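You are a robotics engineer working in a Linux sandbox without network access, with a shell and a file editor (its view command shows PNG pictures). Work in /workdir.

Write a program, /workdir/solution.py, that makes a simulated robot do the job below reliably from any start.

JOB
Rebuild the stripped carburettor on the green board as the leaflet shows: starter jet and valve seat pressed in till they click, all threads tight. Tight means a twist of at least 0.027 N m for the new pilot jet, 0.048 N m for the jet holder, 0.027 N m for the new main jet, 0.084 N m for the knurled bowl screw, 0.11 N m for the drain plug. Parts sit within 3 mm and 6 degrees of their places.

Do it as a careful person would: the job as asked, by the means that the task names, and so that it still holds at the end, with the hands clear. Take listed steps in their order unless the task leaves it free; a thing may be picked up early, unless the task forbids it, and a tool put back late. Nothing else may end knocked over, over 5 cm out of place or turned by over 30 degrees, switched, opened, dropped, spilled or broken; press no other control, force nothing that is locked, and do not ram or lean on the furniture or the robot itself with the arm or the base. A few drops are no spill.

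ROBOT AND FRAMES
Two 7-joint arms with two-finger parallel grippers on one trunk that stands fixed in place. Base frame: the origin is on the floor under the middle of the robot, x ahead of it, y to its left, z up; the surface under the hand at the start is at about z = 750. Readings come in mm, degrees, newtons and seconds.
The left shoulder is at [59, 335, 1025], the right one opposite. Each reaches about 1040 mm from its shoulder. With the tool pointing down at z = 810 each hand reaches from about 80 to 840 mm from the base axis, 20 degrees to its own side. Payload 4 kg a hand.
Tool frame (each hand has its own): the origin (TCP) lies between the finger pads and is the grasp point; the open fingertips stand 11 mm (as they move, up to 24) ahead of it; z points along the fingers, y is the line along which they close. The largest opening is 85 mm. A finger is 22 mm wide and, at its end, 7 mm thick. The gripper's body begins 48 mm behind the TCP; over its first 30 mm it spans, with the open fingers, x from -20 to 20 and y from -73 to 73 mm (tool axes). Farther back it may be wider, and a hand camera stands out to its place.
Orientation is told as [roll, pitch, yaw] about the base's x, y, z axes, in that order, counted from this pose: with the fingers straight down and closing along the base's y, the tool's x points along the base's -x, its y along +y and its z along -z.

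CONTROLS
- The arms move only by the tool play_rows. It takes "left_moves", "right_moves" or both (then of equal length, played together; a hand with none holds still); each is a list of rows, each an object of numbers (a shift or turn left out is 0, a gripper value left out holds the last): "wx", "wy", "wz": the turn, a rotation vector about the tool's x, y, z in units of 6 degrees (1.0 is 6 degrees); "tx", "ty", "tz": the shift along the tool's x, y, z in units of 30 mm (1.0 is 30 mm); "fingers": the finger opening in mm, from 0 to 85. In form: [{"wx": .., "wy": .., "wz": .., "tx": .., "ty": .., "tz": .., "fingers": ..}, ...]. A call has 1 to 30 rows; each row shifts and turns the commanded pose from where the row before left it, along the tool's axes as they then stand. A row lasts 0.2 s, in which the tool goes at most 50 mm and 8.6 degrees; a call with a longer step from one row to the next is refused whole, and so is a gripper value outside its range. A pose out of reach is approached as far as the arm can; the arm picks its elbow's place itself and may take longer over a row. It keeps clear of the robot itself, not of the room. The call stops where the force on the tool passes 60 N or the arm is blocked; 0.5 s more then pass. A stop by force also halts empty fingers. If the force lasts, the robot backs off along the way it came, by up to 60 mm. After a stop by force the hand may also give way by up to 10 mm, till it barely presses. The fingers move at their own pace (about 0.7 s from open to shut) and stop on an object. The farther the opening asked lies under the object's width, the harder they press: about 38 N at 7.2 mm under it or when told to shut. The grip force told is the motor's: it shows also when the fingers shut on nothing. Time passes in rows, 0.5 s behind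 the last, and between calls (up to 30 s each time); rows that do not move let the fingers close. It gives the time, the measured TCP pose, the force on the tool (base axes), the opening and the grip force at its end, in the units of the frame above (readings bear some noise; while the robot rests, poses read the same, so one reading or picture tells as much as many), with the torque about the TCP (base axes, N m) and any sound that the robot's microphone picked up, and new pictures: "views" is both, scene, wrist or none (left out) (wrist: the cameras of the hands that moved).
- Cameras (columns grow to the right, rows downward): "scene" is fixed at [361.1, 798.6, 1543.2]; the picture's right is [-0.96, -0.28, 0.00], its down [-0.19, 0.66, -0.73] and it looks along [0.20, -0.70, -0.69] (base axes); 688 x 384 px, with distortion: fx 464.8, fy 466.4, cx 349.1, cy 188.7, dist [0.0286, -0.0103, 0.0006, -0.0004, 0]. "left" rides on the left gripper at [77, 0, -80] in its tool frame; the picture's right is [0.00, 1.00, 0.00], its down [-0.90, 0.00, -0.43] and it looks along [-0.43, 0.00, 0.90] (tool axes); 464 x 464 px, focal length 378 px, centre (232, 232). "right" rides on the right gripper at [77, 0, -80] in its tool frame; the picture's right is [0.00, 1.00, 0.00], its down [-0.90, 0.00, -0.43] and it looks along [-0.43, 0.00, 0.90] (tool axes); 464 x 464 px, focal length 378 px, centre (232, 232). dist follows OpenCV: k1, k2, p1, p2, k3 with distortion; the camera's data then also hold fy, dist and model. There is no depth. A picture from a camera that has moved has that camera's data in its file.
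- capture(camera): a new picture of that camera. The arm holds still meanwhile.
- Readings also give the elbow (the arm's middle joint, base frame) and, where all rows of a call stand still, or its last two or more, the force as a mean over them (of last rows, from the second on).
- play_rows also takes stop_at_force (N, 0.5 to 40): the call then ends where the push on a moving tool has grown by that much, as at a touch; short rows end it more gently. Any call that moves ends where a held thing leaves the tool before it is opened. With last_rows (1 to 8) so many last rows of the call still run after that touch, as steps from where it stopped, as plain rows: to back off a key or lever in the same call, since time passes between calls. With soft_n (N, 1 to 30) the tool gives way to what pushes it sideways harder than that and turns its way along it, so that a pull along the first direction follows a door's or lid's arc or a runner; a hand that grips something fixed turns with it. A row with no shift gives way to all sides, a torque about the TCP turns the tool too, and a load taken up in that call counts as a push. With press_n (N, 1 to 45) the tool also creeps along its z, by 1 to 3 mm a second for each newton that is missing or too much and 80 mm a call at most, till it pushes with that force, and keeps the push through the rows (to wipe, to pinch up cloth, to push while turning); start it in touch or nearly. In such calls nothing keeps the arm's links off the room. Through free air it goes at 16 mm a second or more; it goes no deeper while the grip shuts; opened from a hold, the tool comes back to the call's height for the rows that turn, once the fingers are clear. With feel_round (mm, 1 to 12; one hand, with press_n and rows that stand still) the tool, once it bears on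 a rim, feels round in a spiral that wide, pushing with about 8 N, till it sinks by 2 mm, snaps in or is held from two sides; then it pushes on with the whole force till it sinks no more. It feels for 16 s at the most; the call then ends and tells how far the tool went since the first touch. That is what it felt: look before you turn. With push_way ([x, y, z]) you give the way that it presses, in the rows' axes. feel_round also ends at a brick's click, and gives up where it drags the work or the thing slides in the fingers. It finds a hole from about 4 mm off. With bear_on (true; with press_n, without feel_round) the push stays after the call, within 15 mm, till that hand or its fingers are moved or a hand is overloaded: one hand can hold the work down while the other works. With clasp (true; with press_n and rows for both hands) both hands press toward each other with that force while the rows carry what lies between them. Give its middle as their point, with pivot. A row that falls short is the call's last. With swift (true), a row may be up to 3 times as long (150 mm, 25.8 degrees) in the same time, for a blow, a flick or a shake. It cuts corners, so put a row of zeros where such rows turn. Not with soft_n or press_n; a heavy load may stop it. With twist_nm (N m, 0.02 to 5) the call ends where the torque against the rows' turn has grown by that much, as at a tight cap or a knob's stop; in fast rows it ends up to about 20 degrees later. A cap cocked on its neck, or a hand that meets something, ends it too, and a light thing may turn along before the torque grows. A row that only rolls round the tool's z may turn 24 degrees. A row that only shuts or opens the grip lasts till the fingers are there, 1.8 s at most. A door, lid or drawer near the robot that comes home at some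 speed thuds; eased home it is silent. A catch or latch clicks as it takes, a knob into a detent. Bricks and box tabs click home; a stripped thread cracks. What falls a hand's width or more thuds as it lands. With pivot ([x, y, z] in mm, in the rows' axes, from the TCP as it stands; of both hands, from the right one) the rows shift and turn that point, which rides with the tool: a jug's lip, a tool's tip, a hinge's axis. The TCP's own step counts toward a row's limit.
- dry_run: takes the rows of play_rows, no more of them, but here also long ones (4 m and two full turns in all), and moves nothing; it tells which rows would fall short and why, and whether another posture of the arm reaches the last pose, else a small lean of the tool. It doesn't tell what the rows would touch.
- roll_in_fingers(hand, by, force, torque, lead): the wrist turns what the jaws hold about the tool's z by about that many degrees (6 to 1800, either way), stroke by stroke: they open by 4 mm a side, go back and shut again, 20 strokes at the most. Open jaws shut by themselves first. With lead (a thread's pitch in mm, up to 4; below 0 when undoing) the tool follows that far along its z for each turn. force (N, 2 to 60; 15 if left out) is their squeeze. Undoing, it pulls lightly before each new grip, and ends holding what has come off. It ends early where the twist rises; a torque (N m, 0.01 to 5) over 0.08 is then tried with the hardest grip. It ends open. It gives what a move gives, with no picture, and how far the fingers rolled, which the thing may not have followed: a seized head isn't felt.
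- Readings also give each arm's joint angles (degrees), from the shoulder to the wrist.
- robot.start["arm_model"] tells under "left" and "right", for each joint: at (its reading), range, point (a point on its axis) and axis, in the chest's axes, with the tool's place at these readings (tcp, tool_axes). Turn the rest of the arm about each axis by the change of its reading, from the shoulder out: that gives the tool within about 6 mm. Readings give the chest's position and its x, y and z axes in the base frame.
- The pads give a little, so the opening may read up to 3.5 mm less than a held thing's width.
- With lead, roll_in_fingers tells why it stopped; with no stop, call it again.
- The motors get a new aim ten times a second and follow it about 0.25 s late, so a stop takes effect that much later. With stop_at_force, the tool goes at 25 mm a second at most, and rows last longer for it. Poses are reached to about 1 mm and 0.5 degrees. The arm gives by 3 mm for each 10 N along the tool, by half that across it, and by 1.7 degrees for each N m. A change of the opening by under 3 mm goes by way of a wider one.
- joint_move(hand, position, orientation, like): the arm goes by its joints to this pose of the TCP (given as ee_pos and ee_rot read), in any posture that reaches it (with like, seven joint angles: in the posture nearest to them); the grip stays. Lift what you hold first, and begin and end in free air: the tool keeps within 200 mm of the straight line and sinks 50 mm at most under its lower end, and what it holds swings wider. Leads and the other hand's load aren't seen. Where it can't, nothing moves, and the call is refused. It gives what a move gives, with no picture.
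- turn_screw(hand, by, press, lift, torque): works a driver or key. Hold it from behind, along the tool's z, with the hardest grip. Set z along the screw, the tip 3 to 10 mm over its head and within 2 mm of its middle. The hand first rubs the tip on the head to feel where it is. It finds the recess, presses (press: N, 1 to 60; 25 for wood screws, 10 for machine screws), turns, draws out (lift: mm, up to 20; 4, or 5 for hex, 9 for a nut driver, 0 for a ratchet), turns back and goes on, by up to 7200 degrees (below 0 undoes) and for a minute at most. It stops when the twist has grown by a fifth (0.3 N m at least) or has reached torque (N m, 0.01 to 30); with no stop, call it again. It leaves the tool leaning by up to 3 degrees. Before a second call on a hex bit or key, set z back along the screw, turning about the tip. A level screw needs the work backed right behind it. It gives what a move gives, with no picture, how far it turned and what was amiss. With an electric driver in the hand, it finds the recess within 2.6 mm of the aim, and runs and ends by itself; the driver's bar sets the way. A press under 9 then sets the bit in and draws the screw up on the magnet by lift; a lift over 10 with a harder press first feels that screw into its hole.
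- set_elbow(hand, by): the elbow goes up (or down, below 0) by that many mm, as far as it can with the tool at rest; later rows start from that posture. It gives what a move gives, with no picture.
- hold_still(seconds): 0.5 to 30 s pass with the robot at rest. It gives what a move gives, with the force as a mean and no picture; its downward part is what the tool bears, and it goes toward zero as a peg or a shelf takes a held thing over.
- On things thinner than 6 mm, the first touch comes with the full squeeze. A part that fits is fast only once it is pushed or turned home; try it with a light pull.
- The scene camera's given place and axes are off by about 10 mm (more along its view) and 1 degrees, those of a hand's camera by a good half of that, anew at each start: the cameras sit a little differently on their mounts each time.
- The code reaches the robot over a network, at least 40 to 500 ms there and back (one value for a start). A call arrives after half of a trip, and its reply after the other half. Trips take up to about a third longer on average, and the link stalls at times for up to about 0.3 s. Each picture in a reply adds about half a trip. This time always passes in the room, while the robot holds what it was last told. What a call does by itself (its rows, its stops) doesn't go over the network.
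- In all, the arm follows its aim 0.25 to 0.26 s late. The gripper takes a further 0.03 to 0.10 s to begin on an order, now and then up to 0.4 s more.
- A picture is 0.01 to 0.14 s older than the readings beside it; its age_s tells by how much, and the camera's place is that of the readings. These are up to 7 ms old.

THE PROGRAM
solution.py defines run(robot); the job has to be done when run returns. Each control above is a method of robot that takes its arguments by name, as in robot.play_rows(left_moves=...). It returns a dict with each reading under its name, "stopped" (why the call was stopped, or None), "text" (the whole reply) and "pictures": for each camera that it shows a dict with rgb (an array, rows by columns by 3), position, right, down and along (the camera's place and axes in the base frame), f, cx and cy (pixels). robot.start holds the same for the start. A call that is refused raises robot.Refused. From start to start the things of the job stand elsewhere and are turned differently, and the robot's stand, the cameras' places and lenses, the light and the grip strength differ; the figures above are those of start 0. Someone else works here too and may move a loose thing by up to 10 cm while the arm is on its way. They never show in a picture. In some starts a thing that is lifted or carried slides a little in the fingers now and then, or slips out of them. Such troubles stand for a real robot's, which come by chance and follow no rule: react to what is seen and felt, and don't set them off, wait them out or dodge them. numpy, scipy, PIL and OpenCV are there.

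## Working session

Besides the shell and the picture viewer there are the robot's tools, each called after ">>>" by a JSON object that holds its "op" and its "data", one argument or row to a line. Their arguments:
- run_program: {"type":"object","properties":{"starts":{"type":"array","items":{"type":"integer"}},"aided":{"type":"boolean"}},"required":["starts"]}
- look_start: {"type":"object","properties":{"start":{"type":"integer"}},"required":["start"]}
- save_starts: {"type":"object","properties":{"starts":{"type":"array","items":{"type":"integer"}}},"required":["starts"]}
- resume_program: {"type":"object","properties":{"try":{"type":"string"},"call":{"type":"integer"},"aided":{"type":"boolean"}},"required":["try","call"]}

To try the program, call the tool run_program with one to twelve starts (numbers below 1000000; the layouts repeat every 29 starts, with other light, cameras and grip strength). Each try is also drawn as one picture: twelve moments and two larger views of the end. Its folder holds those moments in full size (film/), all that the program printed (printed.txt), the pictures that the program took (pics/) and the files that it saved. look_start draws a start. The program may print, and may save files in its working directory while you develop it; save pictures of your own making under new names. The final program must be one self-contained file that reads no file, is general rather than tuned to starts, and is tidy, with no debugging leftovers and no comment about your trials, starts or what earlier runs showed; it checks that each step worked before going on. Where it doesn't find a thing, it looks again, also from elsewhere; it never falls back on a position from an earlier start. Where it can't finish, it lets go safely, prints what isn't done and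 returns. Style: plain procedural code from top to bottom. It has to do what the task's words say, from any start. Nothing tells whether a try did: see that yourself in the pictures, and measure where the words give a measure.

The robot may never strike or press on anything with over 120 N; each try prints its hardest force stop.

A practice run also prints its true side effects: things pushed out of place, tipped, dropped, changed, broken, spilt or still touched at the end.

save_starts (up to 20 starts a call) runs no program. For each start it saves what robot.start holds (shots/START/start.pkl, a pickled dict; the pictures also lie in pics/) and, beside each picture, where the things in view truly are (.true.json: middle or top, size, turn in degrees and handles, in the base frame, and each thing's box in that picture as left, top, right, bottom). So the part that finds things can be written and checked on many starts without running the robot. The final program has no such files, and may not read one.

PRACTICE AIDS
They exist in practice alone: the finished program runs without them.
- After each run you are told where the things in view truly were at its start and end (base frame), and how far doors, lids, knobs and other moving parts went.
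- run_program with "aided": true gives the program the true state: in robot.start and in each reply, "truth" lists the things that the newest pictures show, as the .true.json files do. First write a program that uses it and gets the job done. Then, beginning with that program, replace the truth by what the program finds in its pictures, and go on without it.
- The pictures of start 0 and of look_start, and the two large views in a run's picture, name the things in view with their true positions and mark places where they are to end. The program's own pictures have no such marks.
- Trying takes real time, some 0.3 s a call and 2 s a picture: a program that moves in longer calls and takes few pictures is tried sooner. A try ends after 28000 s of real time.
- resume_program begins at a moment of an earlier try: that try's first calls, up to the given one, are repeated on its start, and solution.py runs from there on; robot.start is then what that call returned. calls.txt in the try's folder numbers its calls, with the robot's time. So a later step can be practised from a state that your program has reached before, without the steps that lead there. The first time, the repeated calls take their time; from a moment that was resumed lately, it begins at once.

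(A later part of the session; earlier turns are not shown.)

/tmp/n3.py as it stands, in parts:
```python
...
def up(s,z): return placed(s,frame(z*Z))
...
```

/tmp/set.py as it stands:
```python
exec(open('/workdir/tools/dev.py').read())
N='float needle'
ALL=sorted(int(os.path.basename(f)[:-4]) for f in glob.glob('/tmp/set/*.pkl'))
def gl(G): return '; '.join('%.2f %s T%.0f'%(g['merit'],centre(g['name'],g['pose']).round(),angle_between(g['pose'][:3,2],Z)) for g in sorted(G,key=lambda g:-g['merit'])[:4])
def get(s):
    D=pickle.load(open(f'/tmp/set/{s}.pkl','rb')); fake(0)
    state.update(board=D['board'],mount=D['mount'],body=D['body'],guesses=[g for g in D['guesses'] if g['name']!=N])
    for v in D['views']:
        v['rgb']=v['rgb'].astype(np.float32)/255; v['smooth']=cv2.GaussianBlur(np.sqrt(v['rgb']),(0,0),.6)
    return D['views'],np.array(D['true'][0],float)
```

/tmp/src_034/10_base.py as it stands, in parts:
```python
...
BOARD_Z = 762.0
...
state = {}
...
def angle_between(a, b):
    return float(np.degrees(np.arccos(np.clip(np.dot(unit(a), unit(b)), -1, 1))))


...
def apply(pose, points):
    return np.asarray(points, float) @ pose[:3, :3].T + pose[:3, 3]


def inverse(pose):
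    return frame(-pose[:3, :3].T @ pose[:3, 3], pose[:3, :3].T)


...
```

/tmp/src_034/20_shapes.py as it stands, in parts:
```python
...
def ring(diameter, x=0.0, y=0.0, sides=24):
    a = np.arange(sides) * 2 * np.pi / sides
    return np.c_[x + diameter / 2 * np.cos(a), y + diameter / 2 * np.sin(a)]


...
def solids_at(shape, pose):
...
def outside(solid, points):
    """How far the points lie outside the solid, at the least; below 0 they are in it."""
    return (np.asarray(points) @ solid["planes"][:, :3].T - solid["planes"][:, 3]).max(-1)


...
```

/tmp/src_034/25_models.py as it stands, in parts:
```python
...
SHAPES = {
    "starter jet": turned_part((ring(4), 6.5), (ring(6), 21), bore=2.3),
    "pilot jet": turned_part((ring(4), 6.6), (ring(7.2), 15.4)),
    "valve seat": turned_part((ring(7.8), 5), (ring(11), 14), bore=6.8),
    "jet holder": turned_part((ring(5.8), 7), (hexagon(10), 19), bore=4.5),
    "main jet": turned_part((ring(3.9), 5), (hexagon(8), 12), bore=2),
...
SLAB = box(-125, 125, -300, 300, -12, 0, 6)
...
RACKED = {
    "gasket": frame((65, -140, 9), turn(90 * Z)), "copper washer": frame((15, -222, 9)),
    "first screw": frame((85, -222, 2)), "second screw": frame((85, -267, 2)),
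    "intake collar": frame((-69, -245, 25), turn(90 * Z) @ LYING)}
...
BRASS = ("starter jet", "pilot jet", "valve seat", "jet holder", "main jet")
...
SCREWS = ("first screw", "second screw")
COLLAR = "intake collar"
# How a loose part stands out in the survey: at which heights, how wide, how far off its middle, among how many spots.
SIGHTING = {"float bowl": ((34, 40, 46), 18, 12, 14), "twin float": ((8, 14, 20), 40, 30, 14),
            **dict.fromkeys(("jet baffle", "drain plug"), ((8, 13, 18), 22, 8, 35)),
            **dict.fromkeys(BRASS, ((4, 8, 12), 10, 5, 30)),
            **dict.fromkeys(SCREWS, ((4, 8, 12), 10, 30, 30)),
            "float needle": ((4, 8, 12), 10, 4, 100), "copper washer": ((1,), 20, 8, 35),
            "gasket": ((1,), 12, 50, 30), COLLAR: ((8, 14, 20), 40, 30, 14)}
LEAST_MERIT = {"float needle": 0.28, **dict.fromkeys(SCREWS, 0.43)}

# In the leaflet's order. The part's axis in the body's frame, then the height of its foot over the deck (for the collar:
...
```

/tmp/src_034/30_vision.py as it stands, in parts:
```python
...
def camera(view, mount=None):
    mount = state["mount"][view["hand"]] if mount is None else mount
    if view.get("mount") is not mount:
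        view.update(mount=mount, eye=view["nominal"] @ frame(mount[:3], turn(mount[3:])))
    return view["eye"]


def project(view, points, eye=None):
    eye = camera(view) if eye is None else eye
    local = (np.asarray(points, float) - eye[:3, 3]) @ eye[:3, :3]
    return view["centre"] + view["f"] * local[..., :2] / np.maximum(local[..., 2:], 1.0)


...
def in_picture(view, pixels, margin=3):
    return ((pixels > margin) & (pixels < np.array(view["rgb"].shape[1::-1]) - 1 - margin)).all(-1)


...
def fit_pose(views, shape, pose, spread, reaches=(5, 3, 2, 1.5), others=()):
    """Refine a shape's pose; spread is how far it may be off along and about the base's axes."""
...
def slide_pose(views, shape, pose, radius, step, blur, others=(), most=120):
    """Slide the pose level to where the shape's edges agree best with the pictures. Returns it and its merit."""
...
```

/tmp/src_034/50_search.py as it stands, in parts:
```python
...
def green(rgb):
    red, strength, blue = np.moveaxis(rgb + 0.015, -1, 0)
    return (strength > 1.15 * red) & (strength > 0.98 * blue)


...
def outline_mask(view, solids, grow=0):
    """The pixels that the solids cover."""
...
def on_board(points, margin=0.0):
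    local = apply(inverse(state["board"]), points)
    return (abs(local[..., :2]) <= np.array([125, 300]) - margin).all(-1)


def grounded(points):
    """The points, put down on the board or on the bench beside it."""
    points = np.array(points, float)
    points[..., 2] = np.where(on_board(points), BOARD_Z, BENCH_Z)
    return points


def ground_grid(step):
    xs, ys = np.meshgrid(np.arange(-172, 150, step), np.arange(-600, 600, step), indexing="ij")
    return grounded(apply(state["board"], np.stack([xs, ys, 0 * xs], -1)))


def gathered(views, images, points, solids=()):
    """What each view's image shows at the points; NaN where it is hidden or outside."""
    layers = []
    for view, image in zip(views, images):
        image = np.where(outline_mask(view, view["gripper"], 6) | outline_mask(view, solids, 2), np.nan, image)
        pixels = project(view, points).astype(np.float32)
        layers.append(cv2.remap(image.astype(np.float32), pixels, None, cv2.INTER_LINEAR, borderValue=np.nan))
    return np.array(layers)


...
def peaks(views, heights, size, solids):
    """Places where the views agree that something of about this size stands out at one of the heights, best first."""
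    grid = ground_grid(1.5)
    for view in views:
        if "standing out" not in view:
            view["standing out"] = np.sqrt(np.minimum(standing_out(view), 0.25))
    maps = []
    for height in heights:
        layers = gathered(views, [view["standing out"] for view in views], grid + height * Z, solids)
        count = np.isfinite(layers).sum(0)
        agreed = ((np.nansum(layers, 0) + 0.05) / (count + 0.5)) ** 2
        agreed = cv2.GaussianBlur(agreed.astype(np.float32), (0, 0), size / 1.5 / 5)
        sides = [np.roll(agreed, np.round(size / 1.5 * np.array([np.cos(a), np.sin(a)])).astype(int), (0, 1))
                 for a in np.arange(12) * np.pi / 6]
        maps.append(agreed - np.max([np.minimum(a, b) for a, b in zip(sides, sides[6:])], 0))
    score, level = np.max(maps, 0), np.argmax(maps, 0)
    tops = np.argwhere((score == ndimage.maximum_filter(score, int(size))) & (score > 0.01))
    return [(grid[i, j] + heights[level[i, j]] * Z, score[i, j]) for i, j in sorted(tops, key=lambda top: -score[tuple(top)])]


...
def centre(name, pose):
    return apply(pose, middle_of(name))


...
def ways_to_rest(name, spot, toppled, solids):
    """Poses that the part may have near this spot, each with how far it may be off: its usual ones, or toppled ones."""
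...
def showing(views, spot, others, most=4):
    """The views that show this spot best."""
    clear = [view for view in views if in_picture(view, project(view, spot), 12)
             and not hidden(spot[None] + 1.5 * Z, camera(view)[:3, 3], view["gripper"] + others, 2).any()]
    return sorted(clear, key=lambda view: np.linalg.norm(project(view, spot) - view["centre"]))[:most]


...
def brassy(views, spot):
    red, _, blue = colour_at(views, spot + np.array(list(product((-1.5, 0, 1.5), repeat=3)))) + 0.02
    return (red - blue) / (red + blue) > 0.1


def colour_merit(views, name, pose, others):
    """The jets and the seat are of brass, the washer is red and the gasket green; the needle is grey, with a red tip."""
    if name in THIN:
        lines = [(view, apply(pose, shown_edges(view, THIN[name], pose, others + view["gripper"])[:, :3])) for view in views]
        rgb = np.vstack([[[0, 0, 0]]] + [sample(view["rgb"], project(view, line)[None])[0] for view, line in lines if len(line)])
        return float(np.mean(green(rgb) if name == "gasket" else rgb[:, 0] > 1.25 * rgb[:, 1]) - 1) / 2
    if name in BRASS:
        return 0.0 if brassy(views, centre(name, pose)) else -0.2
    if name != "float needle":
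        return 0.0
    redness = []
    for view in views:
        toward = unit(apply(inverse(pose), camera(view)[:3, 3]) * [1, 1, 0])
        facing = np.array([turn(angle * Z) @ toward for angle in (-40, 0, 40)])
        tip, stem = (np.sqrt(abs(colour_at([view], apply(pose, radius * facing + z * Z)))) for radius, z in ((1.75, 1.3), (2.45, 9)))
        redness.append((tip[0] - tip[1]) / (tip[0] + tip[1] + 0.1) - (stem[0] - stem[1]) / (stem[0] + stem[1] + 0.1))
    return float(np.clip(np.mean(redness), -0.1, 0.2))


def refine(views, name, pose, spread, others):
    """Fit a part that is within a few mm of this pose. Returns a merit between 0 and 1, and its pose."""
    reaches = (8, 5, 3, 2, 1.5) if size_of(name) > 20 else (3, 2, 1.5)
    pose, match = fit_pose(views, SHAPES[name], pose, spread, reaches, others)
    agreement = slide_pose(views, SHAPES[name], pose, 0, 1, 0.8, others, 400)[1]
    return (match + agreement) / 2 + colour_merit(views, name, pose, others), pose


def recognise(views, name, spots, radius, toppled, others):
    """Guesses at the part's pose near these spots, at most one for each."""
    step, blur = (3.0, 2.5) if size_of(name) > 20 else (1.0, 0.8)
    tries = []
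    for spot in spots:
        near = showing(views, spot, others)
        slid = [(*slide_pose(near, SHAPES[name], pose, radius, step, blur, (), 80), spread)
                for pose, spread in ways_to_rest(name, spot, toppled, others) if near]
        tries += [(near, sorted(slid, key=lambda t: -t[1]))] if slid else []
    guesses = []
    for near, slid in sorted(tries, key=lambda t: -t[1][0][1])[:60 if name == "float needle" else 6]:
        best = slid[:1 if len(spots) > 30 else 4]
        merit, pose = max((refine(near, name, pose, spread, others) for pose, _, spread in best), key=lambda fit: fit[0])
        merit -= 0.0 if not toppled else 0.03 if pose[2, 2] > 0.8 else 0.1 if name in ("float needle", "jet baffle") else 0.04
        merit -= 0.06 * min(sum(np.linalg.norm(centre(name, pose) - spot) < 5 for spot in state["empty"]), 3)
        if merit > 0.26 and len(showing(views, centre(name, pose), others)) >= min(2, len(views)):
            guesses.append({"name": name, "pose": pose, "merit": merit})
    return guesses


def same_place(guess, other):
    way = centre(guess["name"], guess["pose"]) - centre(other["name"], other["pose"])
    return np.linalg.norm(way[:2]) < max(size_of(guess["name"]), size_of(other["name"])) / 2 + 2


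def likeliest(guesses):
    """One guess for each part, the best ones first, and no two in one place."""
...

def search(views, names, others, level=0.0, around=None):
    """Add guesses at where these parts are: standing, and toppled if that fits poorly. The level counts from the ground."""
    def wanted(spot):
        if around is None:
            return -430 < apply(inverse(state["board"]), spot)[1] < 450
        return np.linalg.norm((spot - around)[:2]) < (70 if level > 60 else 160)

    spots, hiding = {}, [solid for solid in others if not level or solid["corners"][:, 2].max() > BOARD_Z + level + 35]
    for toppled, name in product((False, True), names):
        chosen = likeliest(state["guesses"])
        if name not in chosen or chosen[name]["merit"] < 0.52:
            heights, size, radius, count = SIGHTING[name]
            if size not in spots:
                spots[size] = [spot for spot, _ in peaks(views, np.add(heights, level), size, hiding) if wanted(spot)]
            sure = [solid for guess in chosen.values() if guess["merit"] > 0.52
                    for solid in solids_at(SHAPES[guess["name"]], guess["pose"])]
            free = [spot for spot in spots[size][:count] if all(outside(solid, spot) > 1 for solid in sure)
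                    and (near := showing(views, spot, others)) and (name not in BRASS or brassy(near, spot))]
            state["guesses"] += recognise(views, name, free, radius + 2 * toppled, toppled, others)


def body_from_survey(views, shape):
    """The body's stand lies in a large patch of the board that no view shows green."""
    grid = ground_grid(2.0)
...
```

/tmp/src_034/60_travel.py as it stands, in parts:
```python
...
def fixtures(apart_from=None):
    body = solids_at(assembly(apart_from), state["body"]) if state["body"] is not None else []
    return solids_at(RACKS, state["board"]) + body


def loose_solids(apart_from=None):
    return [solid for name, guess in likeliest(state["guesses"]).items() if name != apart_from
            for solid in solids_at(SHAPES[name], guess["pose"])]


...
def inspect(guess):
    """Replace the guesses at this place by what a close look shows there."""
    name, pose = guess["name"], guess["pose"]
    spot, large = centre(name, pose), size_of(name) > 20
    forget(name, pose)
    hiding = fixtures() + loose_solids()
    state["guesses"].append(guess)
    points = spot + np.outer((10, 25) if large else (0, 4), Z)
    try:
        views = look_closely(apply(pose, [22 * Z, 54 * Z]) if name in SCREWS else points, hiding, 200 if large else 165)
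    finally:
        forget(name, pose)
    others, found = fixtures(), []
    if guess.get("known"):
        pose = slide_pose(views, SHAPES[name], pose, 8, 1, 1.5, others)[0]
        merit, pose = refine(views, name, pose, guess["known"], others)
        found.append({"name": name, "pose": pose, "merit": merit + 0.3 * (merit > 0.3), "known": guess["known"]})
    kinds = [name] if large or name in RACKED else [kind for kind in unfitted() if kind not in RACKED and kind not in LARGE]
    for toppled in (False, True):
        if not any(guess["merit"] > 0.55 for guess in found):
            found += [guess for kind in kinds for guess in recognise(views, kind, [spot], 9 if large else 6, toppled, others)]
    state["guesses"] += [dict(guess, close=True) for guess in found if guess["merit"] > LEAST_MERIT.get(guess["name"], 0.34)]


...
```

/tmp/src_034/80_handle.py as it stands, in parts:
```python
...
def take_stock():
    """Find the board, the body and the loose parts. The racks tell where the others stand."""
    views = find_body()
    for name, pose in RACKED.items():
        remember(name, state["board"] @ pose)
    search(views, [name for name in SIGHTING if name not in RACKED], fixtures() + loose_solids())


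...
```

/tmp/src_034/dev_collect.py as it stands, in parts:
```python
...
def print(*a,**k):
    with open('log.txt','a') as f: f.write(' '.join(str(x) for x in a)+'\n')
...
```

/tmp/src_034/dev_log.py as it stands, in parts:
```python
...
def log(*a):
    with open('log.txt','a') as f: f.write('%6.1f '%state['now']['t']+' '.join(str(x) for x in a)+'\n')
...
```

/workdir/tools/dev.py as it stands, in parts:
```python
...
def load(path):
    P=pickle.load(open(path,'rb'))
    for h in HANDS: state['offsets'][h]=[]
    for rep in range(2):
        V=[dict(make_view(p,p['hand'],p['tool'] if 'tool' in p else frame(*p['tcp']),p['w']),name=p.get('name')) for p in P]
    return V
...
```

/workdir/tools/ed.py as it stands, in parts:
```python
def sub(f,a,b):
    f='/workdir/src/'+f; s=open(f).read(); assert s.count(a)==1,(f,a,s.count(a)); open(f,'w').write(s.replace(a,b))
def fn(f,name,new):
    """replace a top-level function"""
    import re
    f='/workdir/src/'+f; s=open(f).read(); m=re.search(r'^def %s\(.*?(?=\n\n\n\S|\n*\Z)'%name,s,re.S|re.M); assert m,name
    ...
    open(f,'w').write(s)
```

```bash
cd /workdir && export OMP_NUM_THREADS=1 OPENBLAS_NUM_THREADS=1 && cat > /tmp/n14.py <<'EOF'
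exec(open('/tmp/set.py').read())
import warnings; warnings.simplefilter('ignore')
def vec(o):
    r=np.array(o['reds'],float); ok=np.isfinite(r)
    return [(o['m']+o['ag'])/2,o['ts'],o['bs'],np.clip(r[ok],0,.12).sum()/(ok.sum()+.5),o['old']]
D={s:pickle.load(open(f'/tmp/set/e{s}.pk','rb')) for s in ALL}
A=np.array([vec(o) for s in D for o in D[s]]); y=np.array([o['true'] for s in D for o in D[s]])
np.set_printoptions(precision=3)
print('true',np.percentile(A[y],[2,10,50,90],axis=0),sep='\n'); print('false',np.percentile(A[~y],[50,90,99,99.9],axis=0),sep='\n')
from scipy.optimize import minimize
for cols in ([0,1,2,3,4],[0,1,3],[0,1,2,3],[0,1,4]):
    B=A[:,cols]
    r=minimize(lambda w:(np.logaddexp(0,-(2*y-1)*(B@w[:-1]+w[-1]))*np.where(y,3,1)).sum()+.002*(w[:-1]**2).sum(),np.zeros(len(cols)+1)); w=r.x[:-1]/r.x[0]
    print(cols,w,-r.x[-1]/r.x[0],r.fun)
def ev(w):
    out=[]
    for s in D:
        t=[np.dot(vec(o),w) for o in D[s] if o['true']]; f=sorted(np.dot(vec(o),w) for o in D[s] if not o['true'])
        if t: out.append((round(max(t)-f[-1],2),s,round(max(t),2),sum(x>max(t) for x in f)))
    print(w,sorted(out)[:7],'median true %.2f'%np.median([o[2] for o in out]))
for w in ([1,0,0,0,1],[1,.5,0,1,0],[1,.5,0,2,0],[1,.5,.3,2,0],[1,.7,0,3,0]): ev(w)
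R=pickle.load(open('/tmp/set/close.pk','rb')); G={}
for o in R: G.setdefault((o['s'],o['i']),[]).append(o)
w=np.array([1,.5,0,2,0])
for k,l in G.items():
    u=max((o for o in l if o['pose'][2,2]>.8),key=lambda o:np.dot(vec(o),w),default=None); t=max((o for o in l if o['pose'][2,2]<=.8),key=lambda o:vec(o)[0]+2*vec(o)[3],default=None)
    a=u and np.dot(vec(u),w); b=t and vec(t)[0]+2*vec(t)[3]
    if l[0]['taken'] or (a or 0)>.36 or (b or 0)>.4: print(k,'TAKEN' if l[0]['taken'] else '     ',l[0]['spot'].round(),u and 'U %.2f %s'%(a,np.round(vec(u)[:4],2)),t and 'T %.2f %s'%(b,np.round(vec(t),2)[[0,3]]),l[0]['res'][:22] if 'needle' not in l[0]['res'][:14] else '')
EOF
python3 /tmp/n14.py
```

```text
true
[[ 0.29   0.129 -0.097  0.    -0.026]
 [ 0.4    0.155 -0.038  0.002  0.011]
 [ 0.456  0.215  0.066  0.012  0.047]
 [ 0.528  0.249  0.143  0.025  0.072]]
false
[[0.141 0.139 0.034 0.002 0.   ]
 [0.21  0.222 0.141 0.008 0.007]
 [0.297 0.243 0.169 0.028 0.028]
 [0.342 0.243 0.17  0.036 0.042]]
[0, 1, 2, 3, 4] [ 1.     0.553 -0.573  0.406  0.226] 0.3983444481367972 43.40310493927628
[0, 1, 3] [1.    0.533 0.561] 0.4532333254809669 58.54176824118938
[0, 1, 2, 3] [ 1.     0.562 -0.561  0.425] 0.39987016523062757 43.79996247623618
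[0, 1, 4] [1.    0.511 0.458] 0.45078756256818503 57.81343409372083
[1, 0, 0, 0, 1] [(np.float64(-0.15), 449, np.float64(0.17), np.int64(40)), (np.float64(-0.04), 453, np.float64(0.28), np.int64(2)), (np.float64(0.06), 444, np.float64(0.4), np.int64(0)), (np.float64(0.09), 317, np.float64(0.41), np.int64(0)), (np.float64(0.1), 296, np.float64(0.41), np.int64(0)), (np.float64(0.11), 337, np.float64(0.43), np.int64(0)), (np.float64(0.11), 366, np.float64(0.44), np.int64(0))] median true 0.50
[1, 0.5, 0, 1, 0] [(np.float64(-0.12), 449, np.float64(0.26), np.int64(19)), (np.float64(-0.04), 453, np.float64(0.36), np.int64(2)), (np.float64(0.11), 440, np.float64(0.52), np.int64(0)), (np.float64(0.12), 435, np.float64(0.48), np.int64(0)), (np.float64(0.12), 450, np.float64(0.48), np.int64(0)), (np.float64(0.13), 366, np.float64(0.53), np.int64(0)), (np.float64(0.14), 294, np.float64(0.55), np.int64(0))] median true 0.57
[1, 0.5, 0, 2, 0] [(np.float64(-0.13), 449, np.float64(0.27), np.int64(19)), (np.float64(-0.03), 453, np.float64(0.39), np.int64(2)), (np.float64(0.1), 440, np.float64(0.52), np.int64(0)), (np.float64(0.13), 350, np.float64(0.55), np.int64(0)), (np.float64(0.13), 450, np.float64(0.51), np.int64(0)), (np.float64(0.14), 383, np.float64(0.54), np.int64(0)), (np.float64(0.14), 435, np.float64(0.5), np.int64(0))] median true 0.59
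[1, 0.5, 0.3, 2, 0] [(np.float64(-0.2), 449, np.float64(0.24), np.int64(59)), (np.float64(-0.05), 453, np.float64(0.41), np.int64(2)), (np.float64(0.08), 440, np.float64(0.55), np.int64(0)), (np.float64(0.08), 450, np.float64(0.49), np.int64(0)), (np.float64(0.1), 294, np.float64(0.56), np.int64(0)), (np.float64(0.1), 435, np.float64(0.5), np.int64(0)), (np.float64(0.11), 421, np.float64(0.52), np.int64(0))] median true 0.60
[1, 0.7, 0, 3, 0] [(np.float64(-0.13), 449, np.float64(0.3), np.int64(27)), (np.float64(-0.01), 453, np.float64(0.44), np.int64(2)), (np.float64(0.09), 440, np.float64(0.55), np.int64(0)), (np.float64(0.13), 421, np.float64(0.56), np.int64(0)), (np.float64(0.14), 350, np.float64(0.59), np.int64(0)), (np.float64(0.14), 444, np.float64(0.57), np.int64(0)), (np.float64(0.15), 317, np.float64(0.57), np.int64(0))] median true 0.65
('232', 50) TAKEN [661. 151. 770.] U 0.64 [0.53 0.22 0.15 0.  ] T 0.21 [0.21 0.  ] 
('239', 81)       [ 717. -113.  770.] U 0.24 [0.12 0.18 0.08 0.01] T 0.65 [0.65 0.  ]  
('239', 107) TAKEN [447. 323. 758.] U 0.54 [0.37 0.22 0.12 0.03] T 0.23 [0.22 0.  ] 
('319', 59) TAKEN [661. 151. 770.] U 0.72 [0.61 0.22 0.15 0.  ] T 0.22 [0.22 0.  ] 
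('320', 59) TAKEN [ 461. -139.  758.] U 0.45 [0.45 0.   0.   0.  ] T 0.42 [0.42 0.  ] 
('320', 101)       [ 463. -133.  757.] U 0.60 [ 0.44  0.11 -0.04  0.05] T 0.35 [0.27 0.04] 
('320', 105)       [ 461. -138.  757.] U 0.65 [ 0.49 -0.02 -0.12  0.09] T 0.30 [0.23 0.04] 
('320', 109) TAKEN [ 462. -138.  757.] U 0.63 [ 0.46 -0.02 -0.12  0.09] T 0.30 [0.24 0.03] 
('320', 113) TAKEN [485.  20. 770.] U 0.66 [ 0.5   0.16 -0.09  0.04] T 0.31 [0.24 0.04] 
('324', 77)       [459. 127. 758.] U 0.61 [0.61 0.   0.   0.  ] T 0.39 [0.39 0.  ] 
('324', 80) TAKEN [459. 127. 758.] U 0.48 [0.48 0.   0.   0.  ] T 0.22 [0.22 0.  ] 
('332', 75) TAKEN [584. 238. 770.] U 0.67 [0.53 0.22 0.08 0.02] T 0.18 [0.18 0.  ] 
('333', 112)       [396. -24. 752.] U 0.11 [ 0.18 -0.15 -0.15  0.  ] T 0.56 [0.41 0.07] 
('333', 116)       [397. -23. 752.] U 0.28 [ 0.19 -0.01 -0.04  0.05] T 0.50 [0.31 0.1 ] 
('333', 120) TAKEN [398. -22. 752.] U 0.27 [ 0.2  -0.03 -0.06  0.04] T 0.48 [0.31 0.09] 
('333', 124) TAKEN [436.  20. 763.] U 0.14 [ 0.21 -0.15 -0.15  0.  ] T 0.59 [0.43 0.08] 
('333', 128) TAKEN [433.  21. 770.] U 0.74 [ 0.56  0.21 -0.03  0.04] T 0.22 [0.22 0.  ] 
('334', 72) TAKEN [772.  90. 770.] U 0.65 [0.52 0.22 0.07 0.01] T 0.19 [0.19 0.  ] 
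('338', 70) TAKEN [563. 186. 770.] U 0.64 [0.5  0.22 0.04 0.02] T 0.18 [0.18 0.  ] 
('347', 109) TAKEN [513. -78. 770.] U 0.71 [0.58 0.22 0.05 0.01] T 0.24 [0.24 0.  ] 
('349', 39) TAKEN [ 462. -139.  758.] U 0.48 [0.47 0.   0.   0.01] T 0.21 [0.21 0.  ] 
('349', 43) TAKEN [ 484. -145.  770.] U 0.72 [ 0.58  0.17 -0.02  0.03] T 0.31 [0.25 0.03] 
('349', 63) TAKEN [544. -90. 770.] U 0.68 [0.57 0.22 0.11 0.  ] T 0.29 [0.29 0.  ] 
('435', 55) TAKEN [662. 151. 770.] U 0.62 [0.51 0.22 0.15 0.  ] T 0.19 [0.19 0.  ] 
('436', 57) TAKEN [ 462. -139.  758.] U 0.53 [0.53 0.   0.   0.  ] T 0.16 [0.16 0.  ] 
('436', 61) TAKEN [486.  20. 770.] U 0.76 [0.62 0.22 0.04 0.02] T 0.26 [0.26 0.  ] 
('437', 60) TAKEN [572.  -9. 770.] U 0.62 [0.51 0.22 0.15 0.  ] T 0.21 [0.21 0.  ] 
('438', 66) TAKEN [495.  49. 758.] U 0.76 [0.61 0.22 0.1  0.02] T 0.25 [0.24 0.  ] 
('439', 63) TAKEN [708. 142. 770.] U 0.69 [0.53 0.22 0.08 0.02] T 0.23 [0.23 0.  ] 
('440', 57) TAKEN [459. 127. 758.] U 0.56 [0.55 0.   0.   0.  ] T 0.42 [0.42 0.  ] 
('440', 90)       [462. 135. 752.] U 0.16 [ 0.07  0.02 -0.03  0.04] T 0.56 [0.42 0.07] 
('440', 94) TAKEN [736. -64. 752.] U 0.13 [ 0.1   0.07 -0.02  0.  ] T 0.16 [0.16 0.  ]  
('440', 98)       [485. -55. 764.] U 0.09 [ 0.1  -0.    0.01  0.  ] T 0.57 [0.38 0.1 ] 
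('440', 100) TAKEN [ 706. -298.  758.] U 0.32 [0.24 0.14 0.11 0.  ] T 0.36 [0.35 0.01]  
('440', 104) TAKEN [484. -55. 769.] U 0.70 [ 0.57  0.19 -0.01  0.02] T 0.22 [0.22 0.  ] 
('441', 55) TAKEN [566. 316. 758.] U 0.68 [0.52 0.22 0.14 0.03] T 0.27 [0.26 0.  ] 
('441', 75) TAKEN [564. 317. 758.] U 0.69 [0.51 0.22 0.14 0.03] T 0.30 [0.3 0. ] 
('441', 113) TAKEN [757. 138. 764.] U 0.20 [ 0.17 -0.14 -0.15  0.05] T 0.57 [0.38 0.1 ] 
('441', 142)       [756. 136. 764.] U 0.35 [ 0.28 -0.12 -0.13  0.07] T 0.60 [0.4 0.1] 
('441', 144) TAKEN [775. 360. 752.] U 0.33 [0.25 0.16 0.15 0.  ] T 0.32 [0.32 0.  ]  
('441', 201)       [757. 134. 765.] U 0.35 [ 0.21 -0.12 -0.13  0.1 ] T 0.57 [0.38 0.1 ]  
('441', 203)       [766. 305. 758.] U 0.23 [ 0.14  0.18 -0.02  0.  ] T 0.47 [0.47 0.  ]  
('441', 261) TAKEN [756. 134. 765.] U 0.37 [ 0.23 -0.01 -0.15  0.07] T 0.52 [0.33 0.1 ] 
('441', 350) TAKEN [756. 133. 764.] U 0.32 [ 0.25  0.02 -0.03  0.03] T 0.54 [0.35 0.1 ] 
('442', 66) TAKEN [447. 322. 758.] U 0.72 [0.53 0.22 0.06 0.04] T 0.25 [0.24 0.01] 
('443', 62) TAKEN [696.  98. 770.] U 0.72 [0.56 0.22 0.09 0.02] T 0.24 [0.24 0.  ] 
('444', 71) TAKEN [503.   6. 758.] U 0.56 [0.39 0.17 0.06 0.04] T 0.32 [0.32 0.  ] 
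('445', 58) TAKEN [564. 346. 770.] U 0.74 [0.62 0.22 0.15 0.  ] T 0.20 [0.2 0. ] 
('446', 75) TAKEN [620. 266. 770.] U 0.60 [0.49 0.22 0.13 0.  ] T 0.20 [0.2 0. ] 
('447', 55) TAKEN [530.   4. 770.] U 0.76 [0.65 0.22 0.15 0.  ] T 0.18 [0.18 0.  ] 
('448', 89) TAKEN [585. 238. 770.] U 0.62 [0.49 0.22 0.06 0.01] T 0.25 [0.25 0.  ] 
('449', 279)       [ 666. -239.  758.] U 0.17 [ 0.15  0.   -0.12  0.01] T 0.53 [0.53 0.  ]  
('450', 70) TAKEN [773.  90. 770.] U 0.67 [0.49 0.2  0.01 0.04] T 0.26 [0.26 0.  ] 
('450', 74) TAKEN [586.  45. 770.] U 0.66 [0.54 0.19 0.01 0.01] T 0.29 [0.29 0.  ] 
('451', 57) TAKEN [426.  -4. 770.] U 0.67 [0.56 0.22 0.09 0.  ] T 0.22 [0.22 0.  ] 
('452', 64) TAKEN [723. 281. 770.] U 0.60 [0.47 0.22 0.09 0.01] T 0.20 [0.2 0. ] 
('454', 64) TAKEN [563. 187. 770.] U 0.70 [0.56 0.2  0.05 0.02] T 0.21 [0.21 0.  ] 
```

```bash
cd /workdir && export OMP_NUM_THREADS=1 OPENBLAS_NUM_THREADS=1 && cat > /tmp/n15.py <<'EOF'
exec(open('/tmp/set.py').read())
W=[dict(ts=1,bs=1,tb=.5,red=2),dict(ts=1,bs=1,tb=.5),dict(ts=1,bs=1,tb=1),dict(ts=1,tb=1),dict(ts=1,bs=.5,tb=.5,stem=-1),dict(ts=1,bs=1,tb=1,stem=-1),dict(ts=1,bs=1,tb=1,stem=-2,red=3),dict(ts=1,bs=.5,tb=.5,stem=-1,red=2)]
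R=[[] for w in W]
for s in ALL:
    if s%29==14: continue
    grid,F,c=pickle.load(open(f'/tmp/set/d{s}.pk','rb')); d=np.linalg.norm((grid-c)[...,:2],axis=2)
    for w,r in zip(W,R):
        sc=sum(v*F[k].astype(np.float32) for k,v in w.items()); t=sc[d<2.5].max(); pk=(sc==cv2.dilate(sc,np.ones((9,9))))&(d>8)
        r.append((int((sc[pk]>t).sum()),s))
for w,r in zip(W,R): print(w,sum(x==0 for x,_ in r),sorted(r)[::-1][:14],[x for x,s in r if s in(239,357,453)])
EOF
python3 /tmp/n15.py
```

```text
{'ts': 1, 'bs': 1, 'tb': 0.5, 'red': 2} 56 [(84, 436), (80, 291), (73, 407), (19, 349), (18, 389), (14, 320), (8, 440), (7, 454), (7, 421), (3, 450), (1, 453), (1, 412), (1, 317), (0, 452)] [0, 0, 1]
{'ts': 1, 'bs': 1, 'tb': 0.5} 45 [(96, 436), (96, 407), (92, 291), (33, 320), (32, 381), (28, 349), (27, 369), (18, 453), (15, 421), (14, 440), (11, 352), (10, 450), (9, 414), (9, 389)] [0, 1, 18]
{'ts': 1, 'bs': 1, 'tb': 1} 60 [(75, 407), (74, 436), (62, 291), (23, 453), (13, 320), (12, 349), (1, 440), (1, 357), (1, 317), (0, 454), (0, 452), (0, 451), (0, 450), (0, 448)] [0, 1, 23]
{'ts': 1, 'tb': 1} 54 [(37, 407), (30, 453), (30, 436), (23, 291), (20, 366), (18, 395), (18, 349), (17, 337), (12, 438), (6, 440), (6, 355), (5, 293), (3, 297), (1, 442)] [0, 0, 30]
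{'ts': 1, 'bs': 0.5, 'tb': 0.5, 'stem': -1} 57 [(50, 407), (48, 291), (46, 436), (24, 453), (7, 349), (7, 320), (4, 438), (2, 414), (2, 337), (1, 450), (1, 440), (1, 357), (0, 454), (0, 452)] [0, 1, 24]
{'ts': 1, 'bs': 1, 'tb': 1, 'stem': -1} 61 [(36, 436), (36, 291), (27, 407), (11, 453), (4, 349), (4, 320), (1, 440), (1, 357), (0, 454), (0, 452), (0, 451), (0, 450), (0, 448), (0, 447)] [0, 1, 11]
{'ts': 1, 'bs': 1, 'tb': 1, 'stem': -2, 'red': 3} 63 [(27, 291), (22, 436), (8, 407), (2, 440), (2, 349), (1, 320), (0, 454), (0, 453), (0, 452), (0, 451), (0, 450), (0, 448), (0, 447), (0, 446)] [0, 0, 0]
{'ts': 1, 'bs': 0.5, 'tb': 0.5, 'stem': -1, 'red': 2} 62 [(34, 291), (29, 436), (24, 407), (6, 349), (2, 389), (2, 320), (1, 440), (0, 454), (0, 453), (0, 452), (0, 451), (0, 450), (0, 448), (0, 447)] [0, 0, 0]
```

```bash
cd /workdir && export OMP_NUM_THREADS=1 OPENBLAS_NUM_THREADS=1 && cat > /tmp/e.py <<'EOF'
exec(open('/workdir/tools/ed.py').read())
sub('25_models.py','''COLLAR = "intake collar"
''','''NEEDLE, COLLAR = "float needle", "intake collar"
''')
sub('25_models.py','''            "float needle": ((4, 8, 12), 10, 4, 100), "copper washer": ((1,), 20, 8, 35),
            "gasket": ((1,), 12, 50, 30), COLLAR: ((8, 14, 20), 40, 30, 14)}
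LEAST_MERIT = {"float needle": 0.28, **dict.fromkeys(SCREWS, 0.43)}
''','''            "copper washer": ((1,), 20, 8, 35), "gasket": ((1,), 12, 50, 30), COLLAR: ((8, 14, 20), 40, 30, 14)}
''')
fn('50_search.py','gathered','''
def behind_board(points, eye):
    """Which of the points lie so low beside the board that it hides them."""
    share = (BOARD_Z - points[..., 2:]) / (eye[2] - points[..., 2:])
    return (share[..., 0] > 0) & on_board(points + share * (eye - points))


def gathered(views, images, points, solids=()):
    """What each view's image shows at the points; NaN where it is hidden or outside."""
    layers = []
    for view, image in zip(views, images):
        image = np.where(outline_mask(view, view["gripper"], 6) | outline_mask(view, solids, 2), np.nan, image)
        pixels = project(view, points).astype(np.float32)
        layers.append(cv2.remap(image.astype(np.float32), pixels, None, cv2.INTER_LINEAR, borderValue=np.nan))
    return np.array(layers)


def summits(score, size):
    """The indices of the score's local maxima, best first."""
    tops = np.argwhere((score == ndimage.maximum_filter(score, size)) & (score > 0.01))
    return sorted(map(tuple, tops), key=lambda top: -score[top])
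''')
sub('50_search.py','''    tops = np.argwhere((score == ndimage.maximum_filter(score, int(size))) & (score > 0.01))
    return [(grid[i, j] + heights[level[i, j]] * Z, score[i, j]) for i, j in sorted(tops, key=lambda top: -score[tuple(top)])]
''','''    return [grid[top] + heights[level[top]] * Z for top in summits(score, size)]


def redness(view):
    """How much redder than its surroundings each pixel is; brass and wood do not count."""
    if "redness" not in view:
        r, g, b = np.moveaxis(view["smooth"], -1, 0)
        red = np.maximum(r - g - 0.7 * np.maximum(g - b, 0), 0) / (r + g + 0.2)
        view["redness"] = np.minimum(cv2.morphologyEx(red, cv2.MORPH_TOPHAT, np.ones((15, 15), np.uint8)), 0.12)
    return view["redness"]


def seen_around(view, image, feet, offsets, solids):
    """What the image shows at offsets from these points: toward the eye, aside and up."""
    eye = camera(view)[:3, 3]
    toward = (eye - feet) * [1, 1, 0] / np.linalg.norm((eye - feet)[..., :2], axis=-1, keepdims=True)
    aside = np.cross(Z, toward)
    points = np.vstack([feet + a * toward + b * aside + z * Z for a, b, z in offsets])
    return np.split(np.where(behind_board(points, eye), np.nan, gathered([view], [image], points, solids)[0]), len(offsets))


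def needle_likeness(views, feet, solids):
    """How much the views look like the needle standing at these points: a bright top, an even, dark stem and a red tip."""
    total, weight = 0.0, 0.7
    for view in views:
        grey, way = np.log(view["smooth"].mean(2) + 0.08), camera(view)[:3, 3] - feet
        top = np.mean(seen_around(view, grey, feet, [(0, -1.5, 14.3), (0, 1.5, 14.3)], solids), 0)
        around = np.max(seen_around(view, grey, feet, [(0, -4.8, 14), (0, 4.8, 14), (-5, 0, 14)], solids), 0)
        upper, lower, *beside = seen_around(view, grey, feet, [(2.4, 0, 9), (2.4, 0, 5), (2.4, -4.8, 7), (2.4, 4.8, 7)], solids)
        tip = seen_around(view, redness(view), feet, [(2.2, 0, 2)], solids)[0]
        cues = np.array([np.clip(top - around, -0.3, 0.3), np.clip(top - upper, -0.3, 0.3), 5 * tip,
                         np.clip(np.min(beside, 0) - (upper + lower) / 2, -0.2, 0.2), -2 * np.minimum(abs(upper - lower), 0.3)])
        shares = np.isfinite(cues) * np.clip(4 * np.hypot(way[..., 0], way[..., 1]) / way[..., 2] - 0.5, 0, 1)
        shares[0] = np.isfinite(cues[0])
        total, weight = total + shares * np.nan_to_num(cues), weight + shares
    return (total / weight).sum(0)


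def red_tip(views, points, solids):
    """How much the views agree that a small red thing is at these points."""
    layers = [seen_around(view, redness(view), points, [(0, 0, 0)], solids)[0] for view in views]
    return np.nansum(layers, 0) / (np.isfinite(layers).sum(0) + 0.7)


def needle_spots(views, level, toppled, solids):
    """Places where the needle may stand or, if it is toppled, places around its red tip; best first."""
    grid = ground_grid(1.25) + level * Z
    if not toppled:
        return [grid[top] + 8 * Z for top in summits(needle_likeness(views, grid, solids), 7)]
    tips = [grid[top] + 2.5 * Z for top in summits(cv2.GaussianBlur(red_tip(views, grid + 2.5 * Z, solids), (0, 0), 1), 9)]
    return [tip + [x, y, 0] for tip in tips for x, y in [(0, 0), *ring(12, sides=6)]]
''')
s=open('/workdir/src/50_search.py').read()
a=s.index('    if name != "float needle":\n        return 0.0'); b=s.index('def refine(')
s=s[:a]+'''    if name != NEEDLE:
        return 0.0
    red = float(red_tip(views, apply(pose, [[[x, y, 2] for x, y in ring(3, sides=6)]]), others).max())
    if pose[2, 2] < 0.8:
        return min(10 * red, 0.6) - 0.45
    return 2 * red if pose[2, 2] < 0.99 else float(needle_likeness(views, pose[None, None, :3, 3], others)[0, 0] - 0.25) / 3


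'''+s[b:]
open('/workdir/src/50_search.py','w').write(s)
sub('50_search.py','''    """The jets and the seat are of brass, the washer is red and the gasket green; the needle is grey, with a red tip."""''','''    """The jets and the seat are of brass, the washer and the needle's tip are red, and the gasket is green."""''')
sub('50_search.py','''    pose, match = fit_pose(views, SHAPES[name], pose, spread, reaches, others)
    agreement = slide_pose(views, SHAPES[name], pose, 0, 1, 0.8, others, 400)[1]
''','''    hiding = others + solids_at(SLAB, state["board"]) * (name == NEEDLE)
    pose, match = fit_pose(views, SHAPES[name], pose, spread, reaches, hiding)
    agreement = slide_pose(views, SHAPES[name], pose, 0, 1, 0.8, hiding, 400)[1]
''')
sub('50_search.py','''    clear = [view for view in views if in_picture(view, project(view, spot), 12)
''','''    clear = [view for view in views if in_picture(view, project(view, spot), 12) and not behind_board(spot + 4 * Z, camera(view)[:3, 3])
''')
sub('50_search.py','''[:60 if name == "float needle" else 6]:
        best = slid[:1 if len(spots) > 30 else 4]
        merit, pose = max((refine(near, name, pose, spread, others) for pose, _, spread in best), key=lambda fit: fit[0])
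        merit -= 0.0 if not toppled else 0.03 if pose[2, 2] > 0.8 else 0.1 if name in ("float needle", "jet baffle") else 0.04
''','''[:None if name == NEEDLE else 6]:
        best = slid[:1 if len(spots) > 30 and name != NEEDLE else 4]
        merit, pose = max((refine(near, name, pose, spread, others) for pose, _, spread in best), key=lambda fit: fit[0])
        merit -= 0.0 if not toppled else 0.03 if pose[2, 2] > 0.8 else 0.1 if name == "jet baffle" else 0.04
''')
fn('50_search.py','search','''
def search(views, names, others, level=0.0, around=None):
    """Add guesses at where these parts are: standing, and toppled if that fits poorly. The level counts from the ground."""
    def wanted(spot):
        if around is None:
            return -430 < apply(inverse(state["board"]), spot)[1] < 450
        return np.linalg.norm((spot - around)[:2]) < (70 if level > 60 else 160)

    found, hiding = {}, [solid for solid in others if not level or solid["corners"][:, 2].max() > BOARD_Z + level + 35]
    for toppled, name in product((False, True), names):
        chosen = likeliest(state["guesses"])
        if name in chosen and chosen[name]["merit"] > 0.52:
            continue
        if name == NEEDLE:
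            spots, radius, count = needle_spots(views, level, toppled, hiding), 1.5, 35 if toppled else 60
        else:
            heights, size, radius, count = SIGHTING[name]
            spots = found[size] = found.get(size) or peaks(views, np.add(heights, level), size, hiding)
        sure = [solid for guess in chosen.values() if guess["merit"] > 0.52 for solid in solids_at(SHAPES[guess["name"]], guess["pose"])]
        free = [spot for spot in list(filter(wanted, spots))[:count] if all(outside(solid, spot) > 1 for solid in sure)
                and (near := showing(views, spot, others)) and (name not in BRASS or brassy(near, spot))]
        state["guesses"] += recognise(views, name, free, radius + 2 * toppled, toppled, others)
''')
sub('60_travel.py','if guess["merit"] > LEAST_MERIT.get(guess["name"], 0.34)]','if guess["merit"] > (0.43 if guess["name"] in SCREWS else 0.34)]')
sub('80_handle.py','search(views, [name for name in SIGHTING if name not in RACKED], fixtures() + loose_solids())','search(views, [name for name in (*SIGHTING, NEEDLE) if name not in RACKED], fixtures() + loose_solids())')
EOF
python3 /tmp/e.py; grep -n '"float needle"' src/[0-9]*.py | cut -c1-170
cat > /tmp/n16.py <<'EOF'
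exec(open('/tmp/set.py').read())
for s in eval(sys.argv[2])[int(sys.argv[1])::2]:
    V,c=get(s); t0=time.time(); G0=state['guesses']
    state['guesses']=[g for g in G0 if g['name'] in RACKED]; oth=fixtures()+loose_solids(); state['guesses']=list(G0)
    search(V,[N],oth); ch=likeliest(G0)
    G=sorted([g for g in state['guesses'] if g['name']==N and not any(same_place(g,o) and o['merit']>g['merit'] for o in ch.values())],key=lambda g:-g['merit'])
    t=[np.linalg.norm(centre(N,g['pose'])-c)<4.5 for g in G]
    print(s,s%29,'OK' if t[:1]==[True] else '--',' '.join('%s%.2f%s'%('*'*int(x),g['merit'],'' if g['pose'][2,2]>.99 else 'T%.0f'%angle_between(g['pose'][:3,2],Z)) for g,x in list(zip(G,t))[:4]),'%.0fs'%(time.time()-t0),flush=True)
EOF
(timeout 575 python3 /tmp/n16.py 0 "[453,357,239,449,333,291,436,407,440,435,450,438,444,317]" > /tmp/o1.txt 2>&1 & timeout 575 python3 /tmp/n16.py 1 "[453,357,239,449,333,291,436,407,440,435,450,438,444,317]" > /tmp/o2.txt 2>&1; wait); cat /tmp/o1.txt /tmp/o2.txt | sort -n -k2
```

```text
src/25_models.py:36:    "float needle": turned_part((ring(3.3), 2.2), (ring(4.9), 14), (ring(2.4), 16)),
src/25_models.py:77:NEEDLE, COLLAR = "float needle", "intake collar"
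src/25_models.py:93:    "float needle": ((-15, 0), 19.3, 16, 16.3, 10.1),
src/25_models.py:106:    "jet holder": (10, 14 * Z, 0), "main jet": (8, 6.3 * Z, 0), "float needle": (4.9, 9 * Z, 2.2),
src/70_plan.py:57:    leans = (0,) if name in (*BRASS, "drain plug") else (0, -10, 10) if name == "float needle" else (0, -10, 10, -20, 20)
src/70_plan.py:137:    lowest = held if name in (*PRESSED, *THREADS, "float needle") else held + 3.2
src/80_handle.py:235:    names = ["float needle" if "float needle" in fitted else "valve seat"] * ("twin float" not in fitted) + ["starter jet"]
435 0 OK *0.45 0.30T28 0.30T15 37s
291 1 OK *0.37 30s
407 1 OK *0.42 0.28 37s
436 1 OK *0.43 0.27 33s
438 3 -- 0.41 *0.32 0.28 39s
440 5 OK *0.47 0.36T17 0.33T29 0.32 42s
239 7 OK *0.46 0.29 28s
357 9 OK *0.51 0.28 0.26T11 30s
444 9 OK *0.43 0.26 34s
333 14 OK *0.33 0.27 29s
449 14 -- 0.29 *0.27T10 *0.27T9 28s
450 15 OK *0.44 0.27T12 33s
453 18 -- 0.30 30s
317 27 OK *0.40 32s
```

```bash
cd /workdir && export OMP_NUM_THREADS=1 OPENBLAS_NUM_THREADS=1 && cat > /tmp/n17.py <<'EOF'
exec(open('/tmp/set.py').read())
for s in eval(sys.argv[1]):
    V,c=get(s); G0=state['guesses']; state['guesses']=[g for g in G0 if g['name'] in RACKED]; oth=fixtures()+loose_solids()
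    for top in (0,1):
      S=needle_spots(V,0,top,oth); S=[p for p in S if -430<apply(inverse(state['board']),p)[1]<450]
      for k,p in enumerate(S[:200]):
        if np.linalg.norm((p-c)[:2])<(3 if not top else 5):
            near=showing(V,p,oth); print(s,top,k,p,len(near),'like',needle_likeness(V,grounded(p)[None,None],oth),needle_likeness(near,grounded(p)[None,None],oth))
            slid=sorted([(*slide_pose(near,SHAPES[N],q,1.5+2*top,1,.8,(),80),sp) for q,sp in ways_to_rest(N,p,top,oth)],key=lambda t:-t[1])
            for q,m,sp in slid[:4]:
                mm,q2=refine(near,N,q,sp,oth); print('    slide %.2f merit %.2f colour %.2f'%(m,mm,colour_merit(near,N,q2,oth)),centre(N,q2),q2[:3,2])
    print([(n,round(g['merit'],2),centre(n,g['pose']).round()) for n,g in likeliest(G0).items() if n not in RACKED])
EOF
python3 /tmp/n17.py "[453,438]" > /tmp/o1.txt 2>&1 & python3 /tmp/n17.py "[449]" > /tmp/o2.txt 2>&1; wait; cat /tmp/o1.txt /tmp/o2.txt | sed 's/array//g'
```

```text
453 0 0 [573.01 379.84 758.  ] 4 like [[0.32]] [[0.31]]
    slide 0.09 merit 0.26 colour -0.01 [573.68 379.96 757.97] [-0. -0.  1.]
453 1 42 [570.52 378.58 752.5 ] 4 like [[-0.05]] [[-0.04]]
    slide 0.08 merit -0.15 colour -0.31 [574.41 376.02 752.44] [ 0.41 -0.91  0.  ]
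    slide 0.07 merit -0.26 colour -0.42 [572.81 379.04 752.39] [ 0.99 -0.11 -0.  ]
    slide 0.07 merit -0.24 colour -0.42 [573.72 379.62 752.16] [ 0.89 -0.46 -0.02]
    slide 0.06 merit -0.16 colour -0.30 [575.4  377.3  752.48] [ 0.68 -0.73  0.  ]
453 1 43 [576.52 378.58 752.5 ] 4 like [[-0.12]] [[-0.07]]
    slide 0.18 merit -0.10 colour -0.31 [578.39 378.05 752.43] [ 0.99 -0.15 -0.  ]
    slide 0.17 merit -0.20 colour -0.42 [577.12 377.95 752.19] [-0.95  0.32 -0.02]
    slide 0.16 merit -0.10 colour -0.31 [578.29 377.6  752.34] [ 0.95 -0.32 -0.01]
    slide 0.16 merit -0.19 colour -0.42 [577.73 378.17 752.22] [-0.98  0.19 -0.02]
453 1 44 [573.52 383.77 752.5 ] 4 like [[-0.15]] [[-0.17]]
    slide 0.07 merit -0.13 colour -0.30 [574.44 384.07 752.51] [0.24 0.97 0.01]
    slide 0.07 merit -0.24 colour -0.42 [573.82 379.98 752.23] [ 0.91 -0.42 -0.02]
    slide 0.07 merit -0.13 colour -0.30 [573.81 384.01 752.46] [0.13 0.99 0.  ]
    slide 0.06 merit -0.26 colour -0.41 [573.68 384.27 752.4 ] [-0.09 -1.   -0.01]
[('jet baffle', 0.76, ([569., 174., 768.])), ('valve seat', 0.67, ([665., 118., 769.])), ('float bowl', 0.62, ([545., -88., 786.])), ('starter jet', 0.59, ([639.,  94., 773.])), ('main jet', 0.57, ([485., 227., 768.])), ('twin float', 0.54, ([457., -69., 775.])), ('drain plug', 0.52, ([ 511., -243.,  771.])), ('pilot jet', 0.52, ([664.,  46., 770.])), ('jet holder', 0.46, ([660., 398., 754.]))]
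438 0 1 [493.99  49.03 758.  ] 4 like [[0.24]] [[0.24]]
    slide 0.23 merit 0.32 colour -0.00 [494.77  49.38 757.97] [-0.  0.  1.]
[('jet baffle', 0.75, ([692., 180., 769.])), ('valve seat', 0.63, ([704.,  91., 769.])), ('drain plug', 0.62, ([ 575., -103.,  771.])), ('float bowl', 0.61, ([553.,   3., 786.])), ('jet holder', 0.58, ([518., 293., 771.])), ('twin float', 0.56, ([519., 138., 774.])), ('starter jet', 0.55, ([721., 297., 773.])), ('pilot jet', 0.54, ([ 545., -132.,  769.])), ('main jet', 0.37, ([607., 322., 759.]))]
449 0 67 [411.7   -9.58 758.  ] 4 like [[0.12]] [[0.12]]
    slide 0.10 merit 0.00 colour -0.16 [410.9   -8.49 769.96] [-0. -0.  1.]
    slide 0.05 merit 0.11 colour -0.10 [413.12 -10.14 757.99] [0. 0. 1.]
449 1 14 [406.7   -8.33 752.5 ] 4 like [[-0.17]] [[-0.2]]
    slide 0.06 merit -0.27 colour -0.36 [406.62  -4.57 752.37] [ 0.21  0.98 -0.01]
    slide 0.05 merit 0.30 colour 0.04 [410.12  -8.79 756.37] [ 0.17 -0.06  0.98]
    slide 0.05 merit -0.28 colour -0.37 [406.74  -4.89 752.37] [ 0.02  1.   -0.01]
    slide 0.05 merit -0.26 colour -0.45 [411.87  -9.27 752.44] [-0.96  0.29 -0.  ]
449 1 15 [412.7   -8.33 752.5 ] 3 like [[-0.06]] [[-0.08]]
    slide 0.12 merit 0.26 colour 0.01 [410.58  -9.66 756.65] [-0.14  0.06  0.99]
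    slide 0.12 merit 0.28 colour 0.01 [414.29 -10.47 757.8 ] [ 0.27 -0.06  0.96]
    slide 0.08 merit 0.30 colour 0.05 [409.81  -9.46 758.14] [ 0.16 -0.01  0.99]
    slide 0.08 merit -0.20 colour -0.41 [414.94  -6.04 752.38] [ 0.78  0.63 -0.  ]
449 1 20 [409.7  -13.52 752.5 ] 4 like [[-0.3]] [[-0.15]]
    slide 0.09 merit -0.33 colour -0.43 [413.54 -14.83 752.5 ] [-0.06  1.    0.  ]
    slide 0.09 merit -0.29 colour -0.44 [412.27 -13.54 752.51] [-0.42  0.91  0.01]
    slide 0.09 merit 0.12 colour 0.00 [410.09 -13.98 758.24] [0.44 0.04 0.9 ]
    slide 0.08 merit -0.28 colour -0.40 [413.7  -14.74 752.49] [ 0.07 -1.    0.  ]
[('float bowl', 0.64, ([ 432., -131.,  786.])), ('drain plug', 0.61, ([ 526., -202.,  771.])), ('jet baffle', 0.6, ([566., 113., 768.])), ('pilot jet', 0.58, ([458.,  -8., 770.])), ('valve seat', 0.52, ([557.,  75., 769.])), ('jet holder', 0.49, ([510., 132., 772.])), ('main jet', 0.47, ([563.,  50., 768.])), ('twin float', 0.44, ([655., 185., 767.])), ('starter jet', 0.38, ([419., 265., 761.]))]
```

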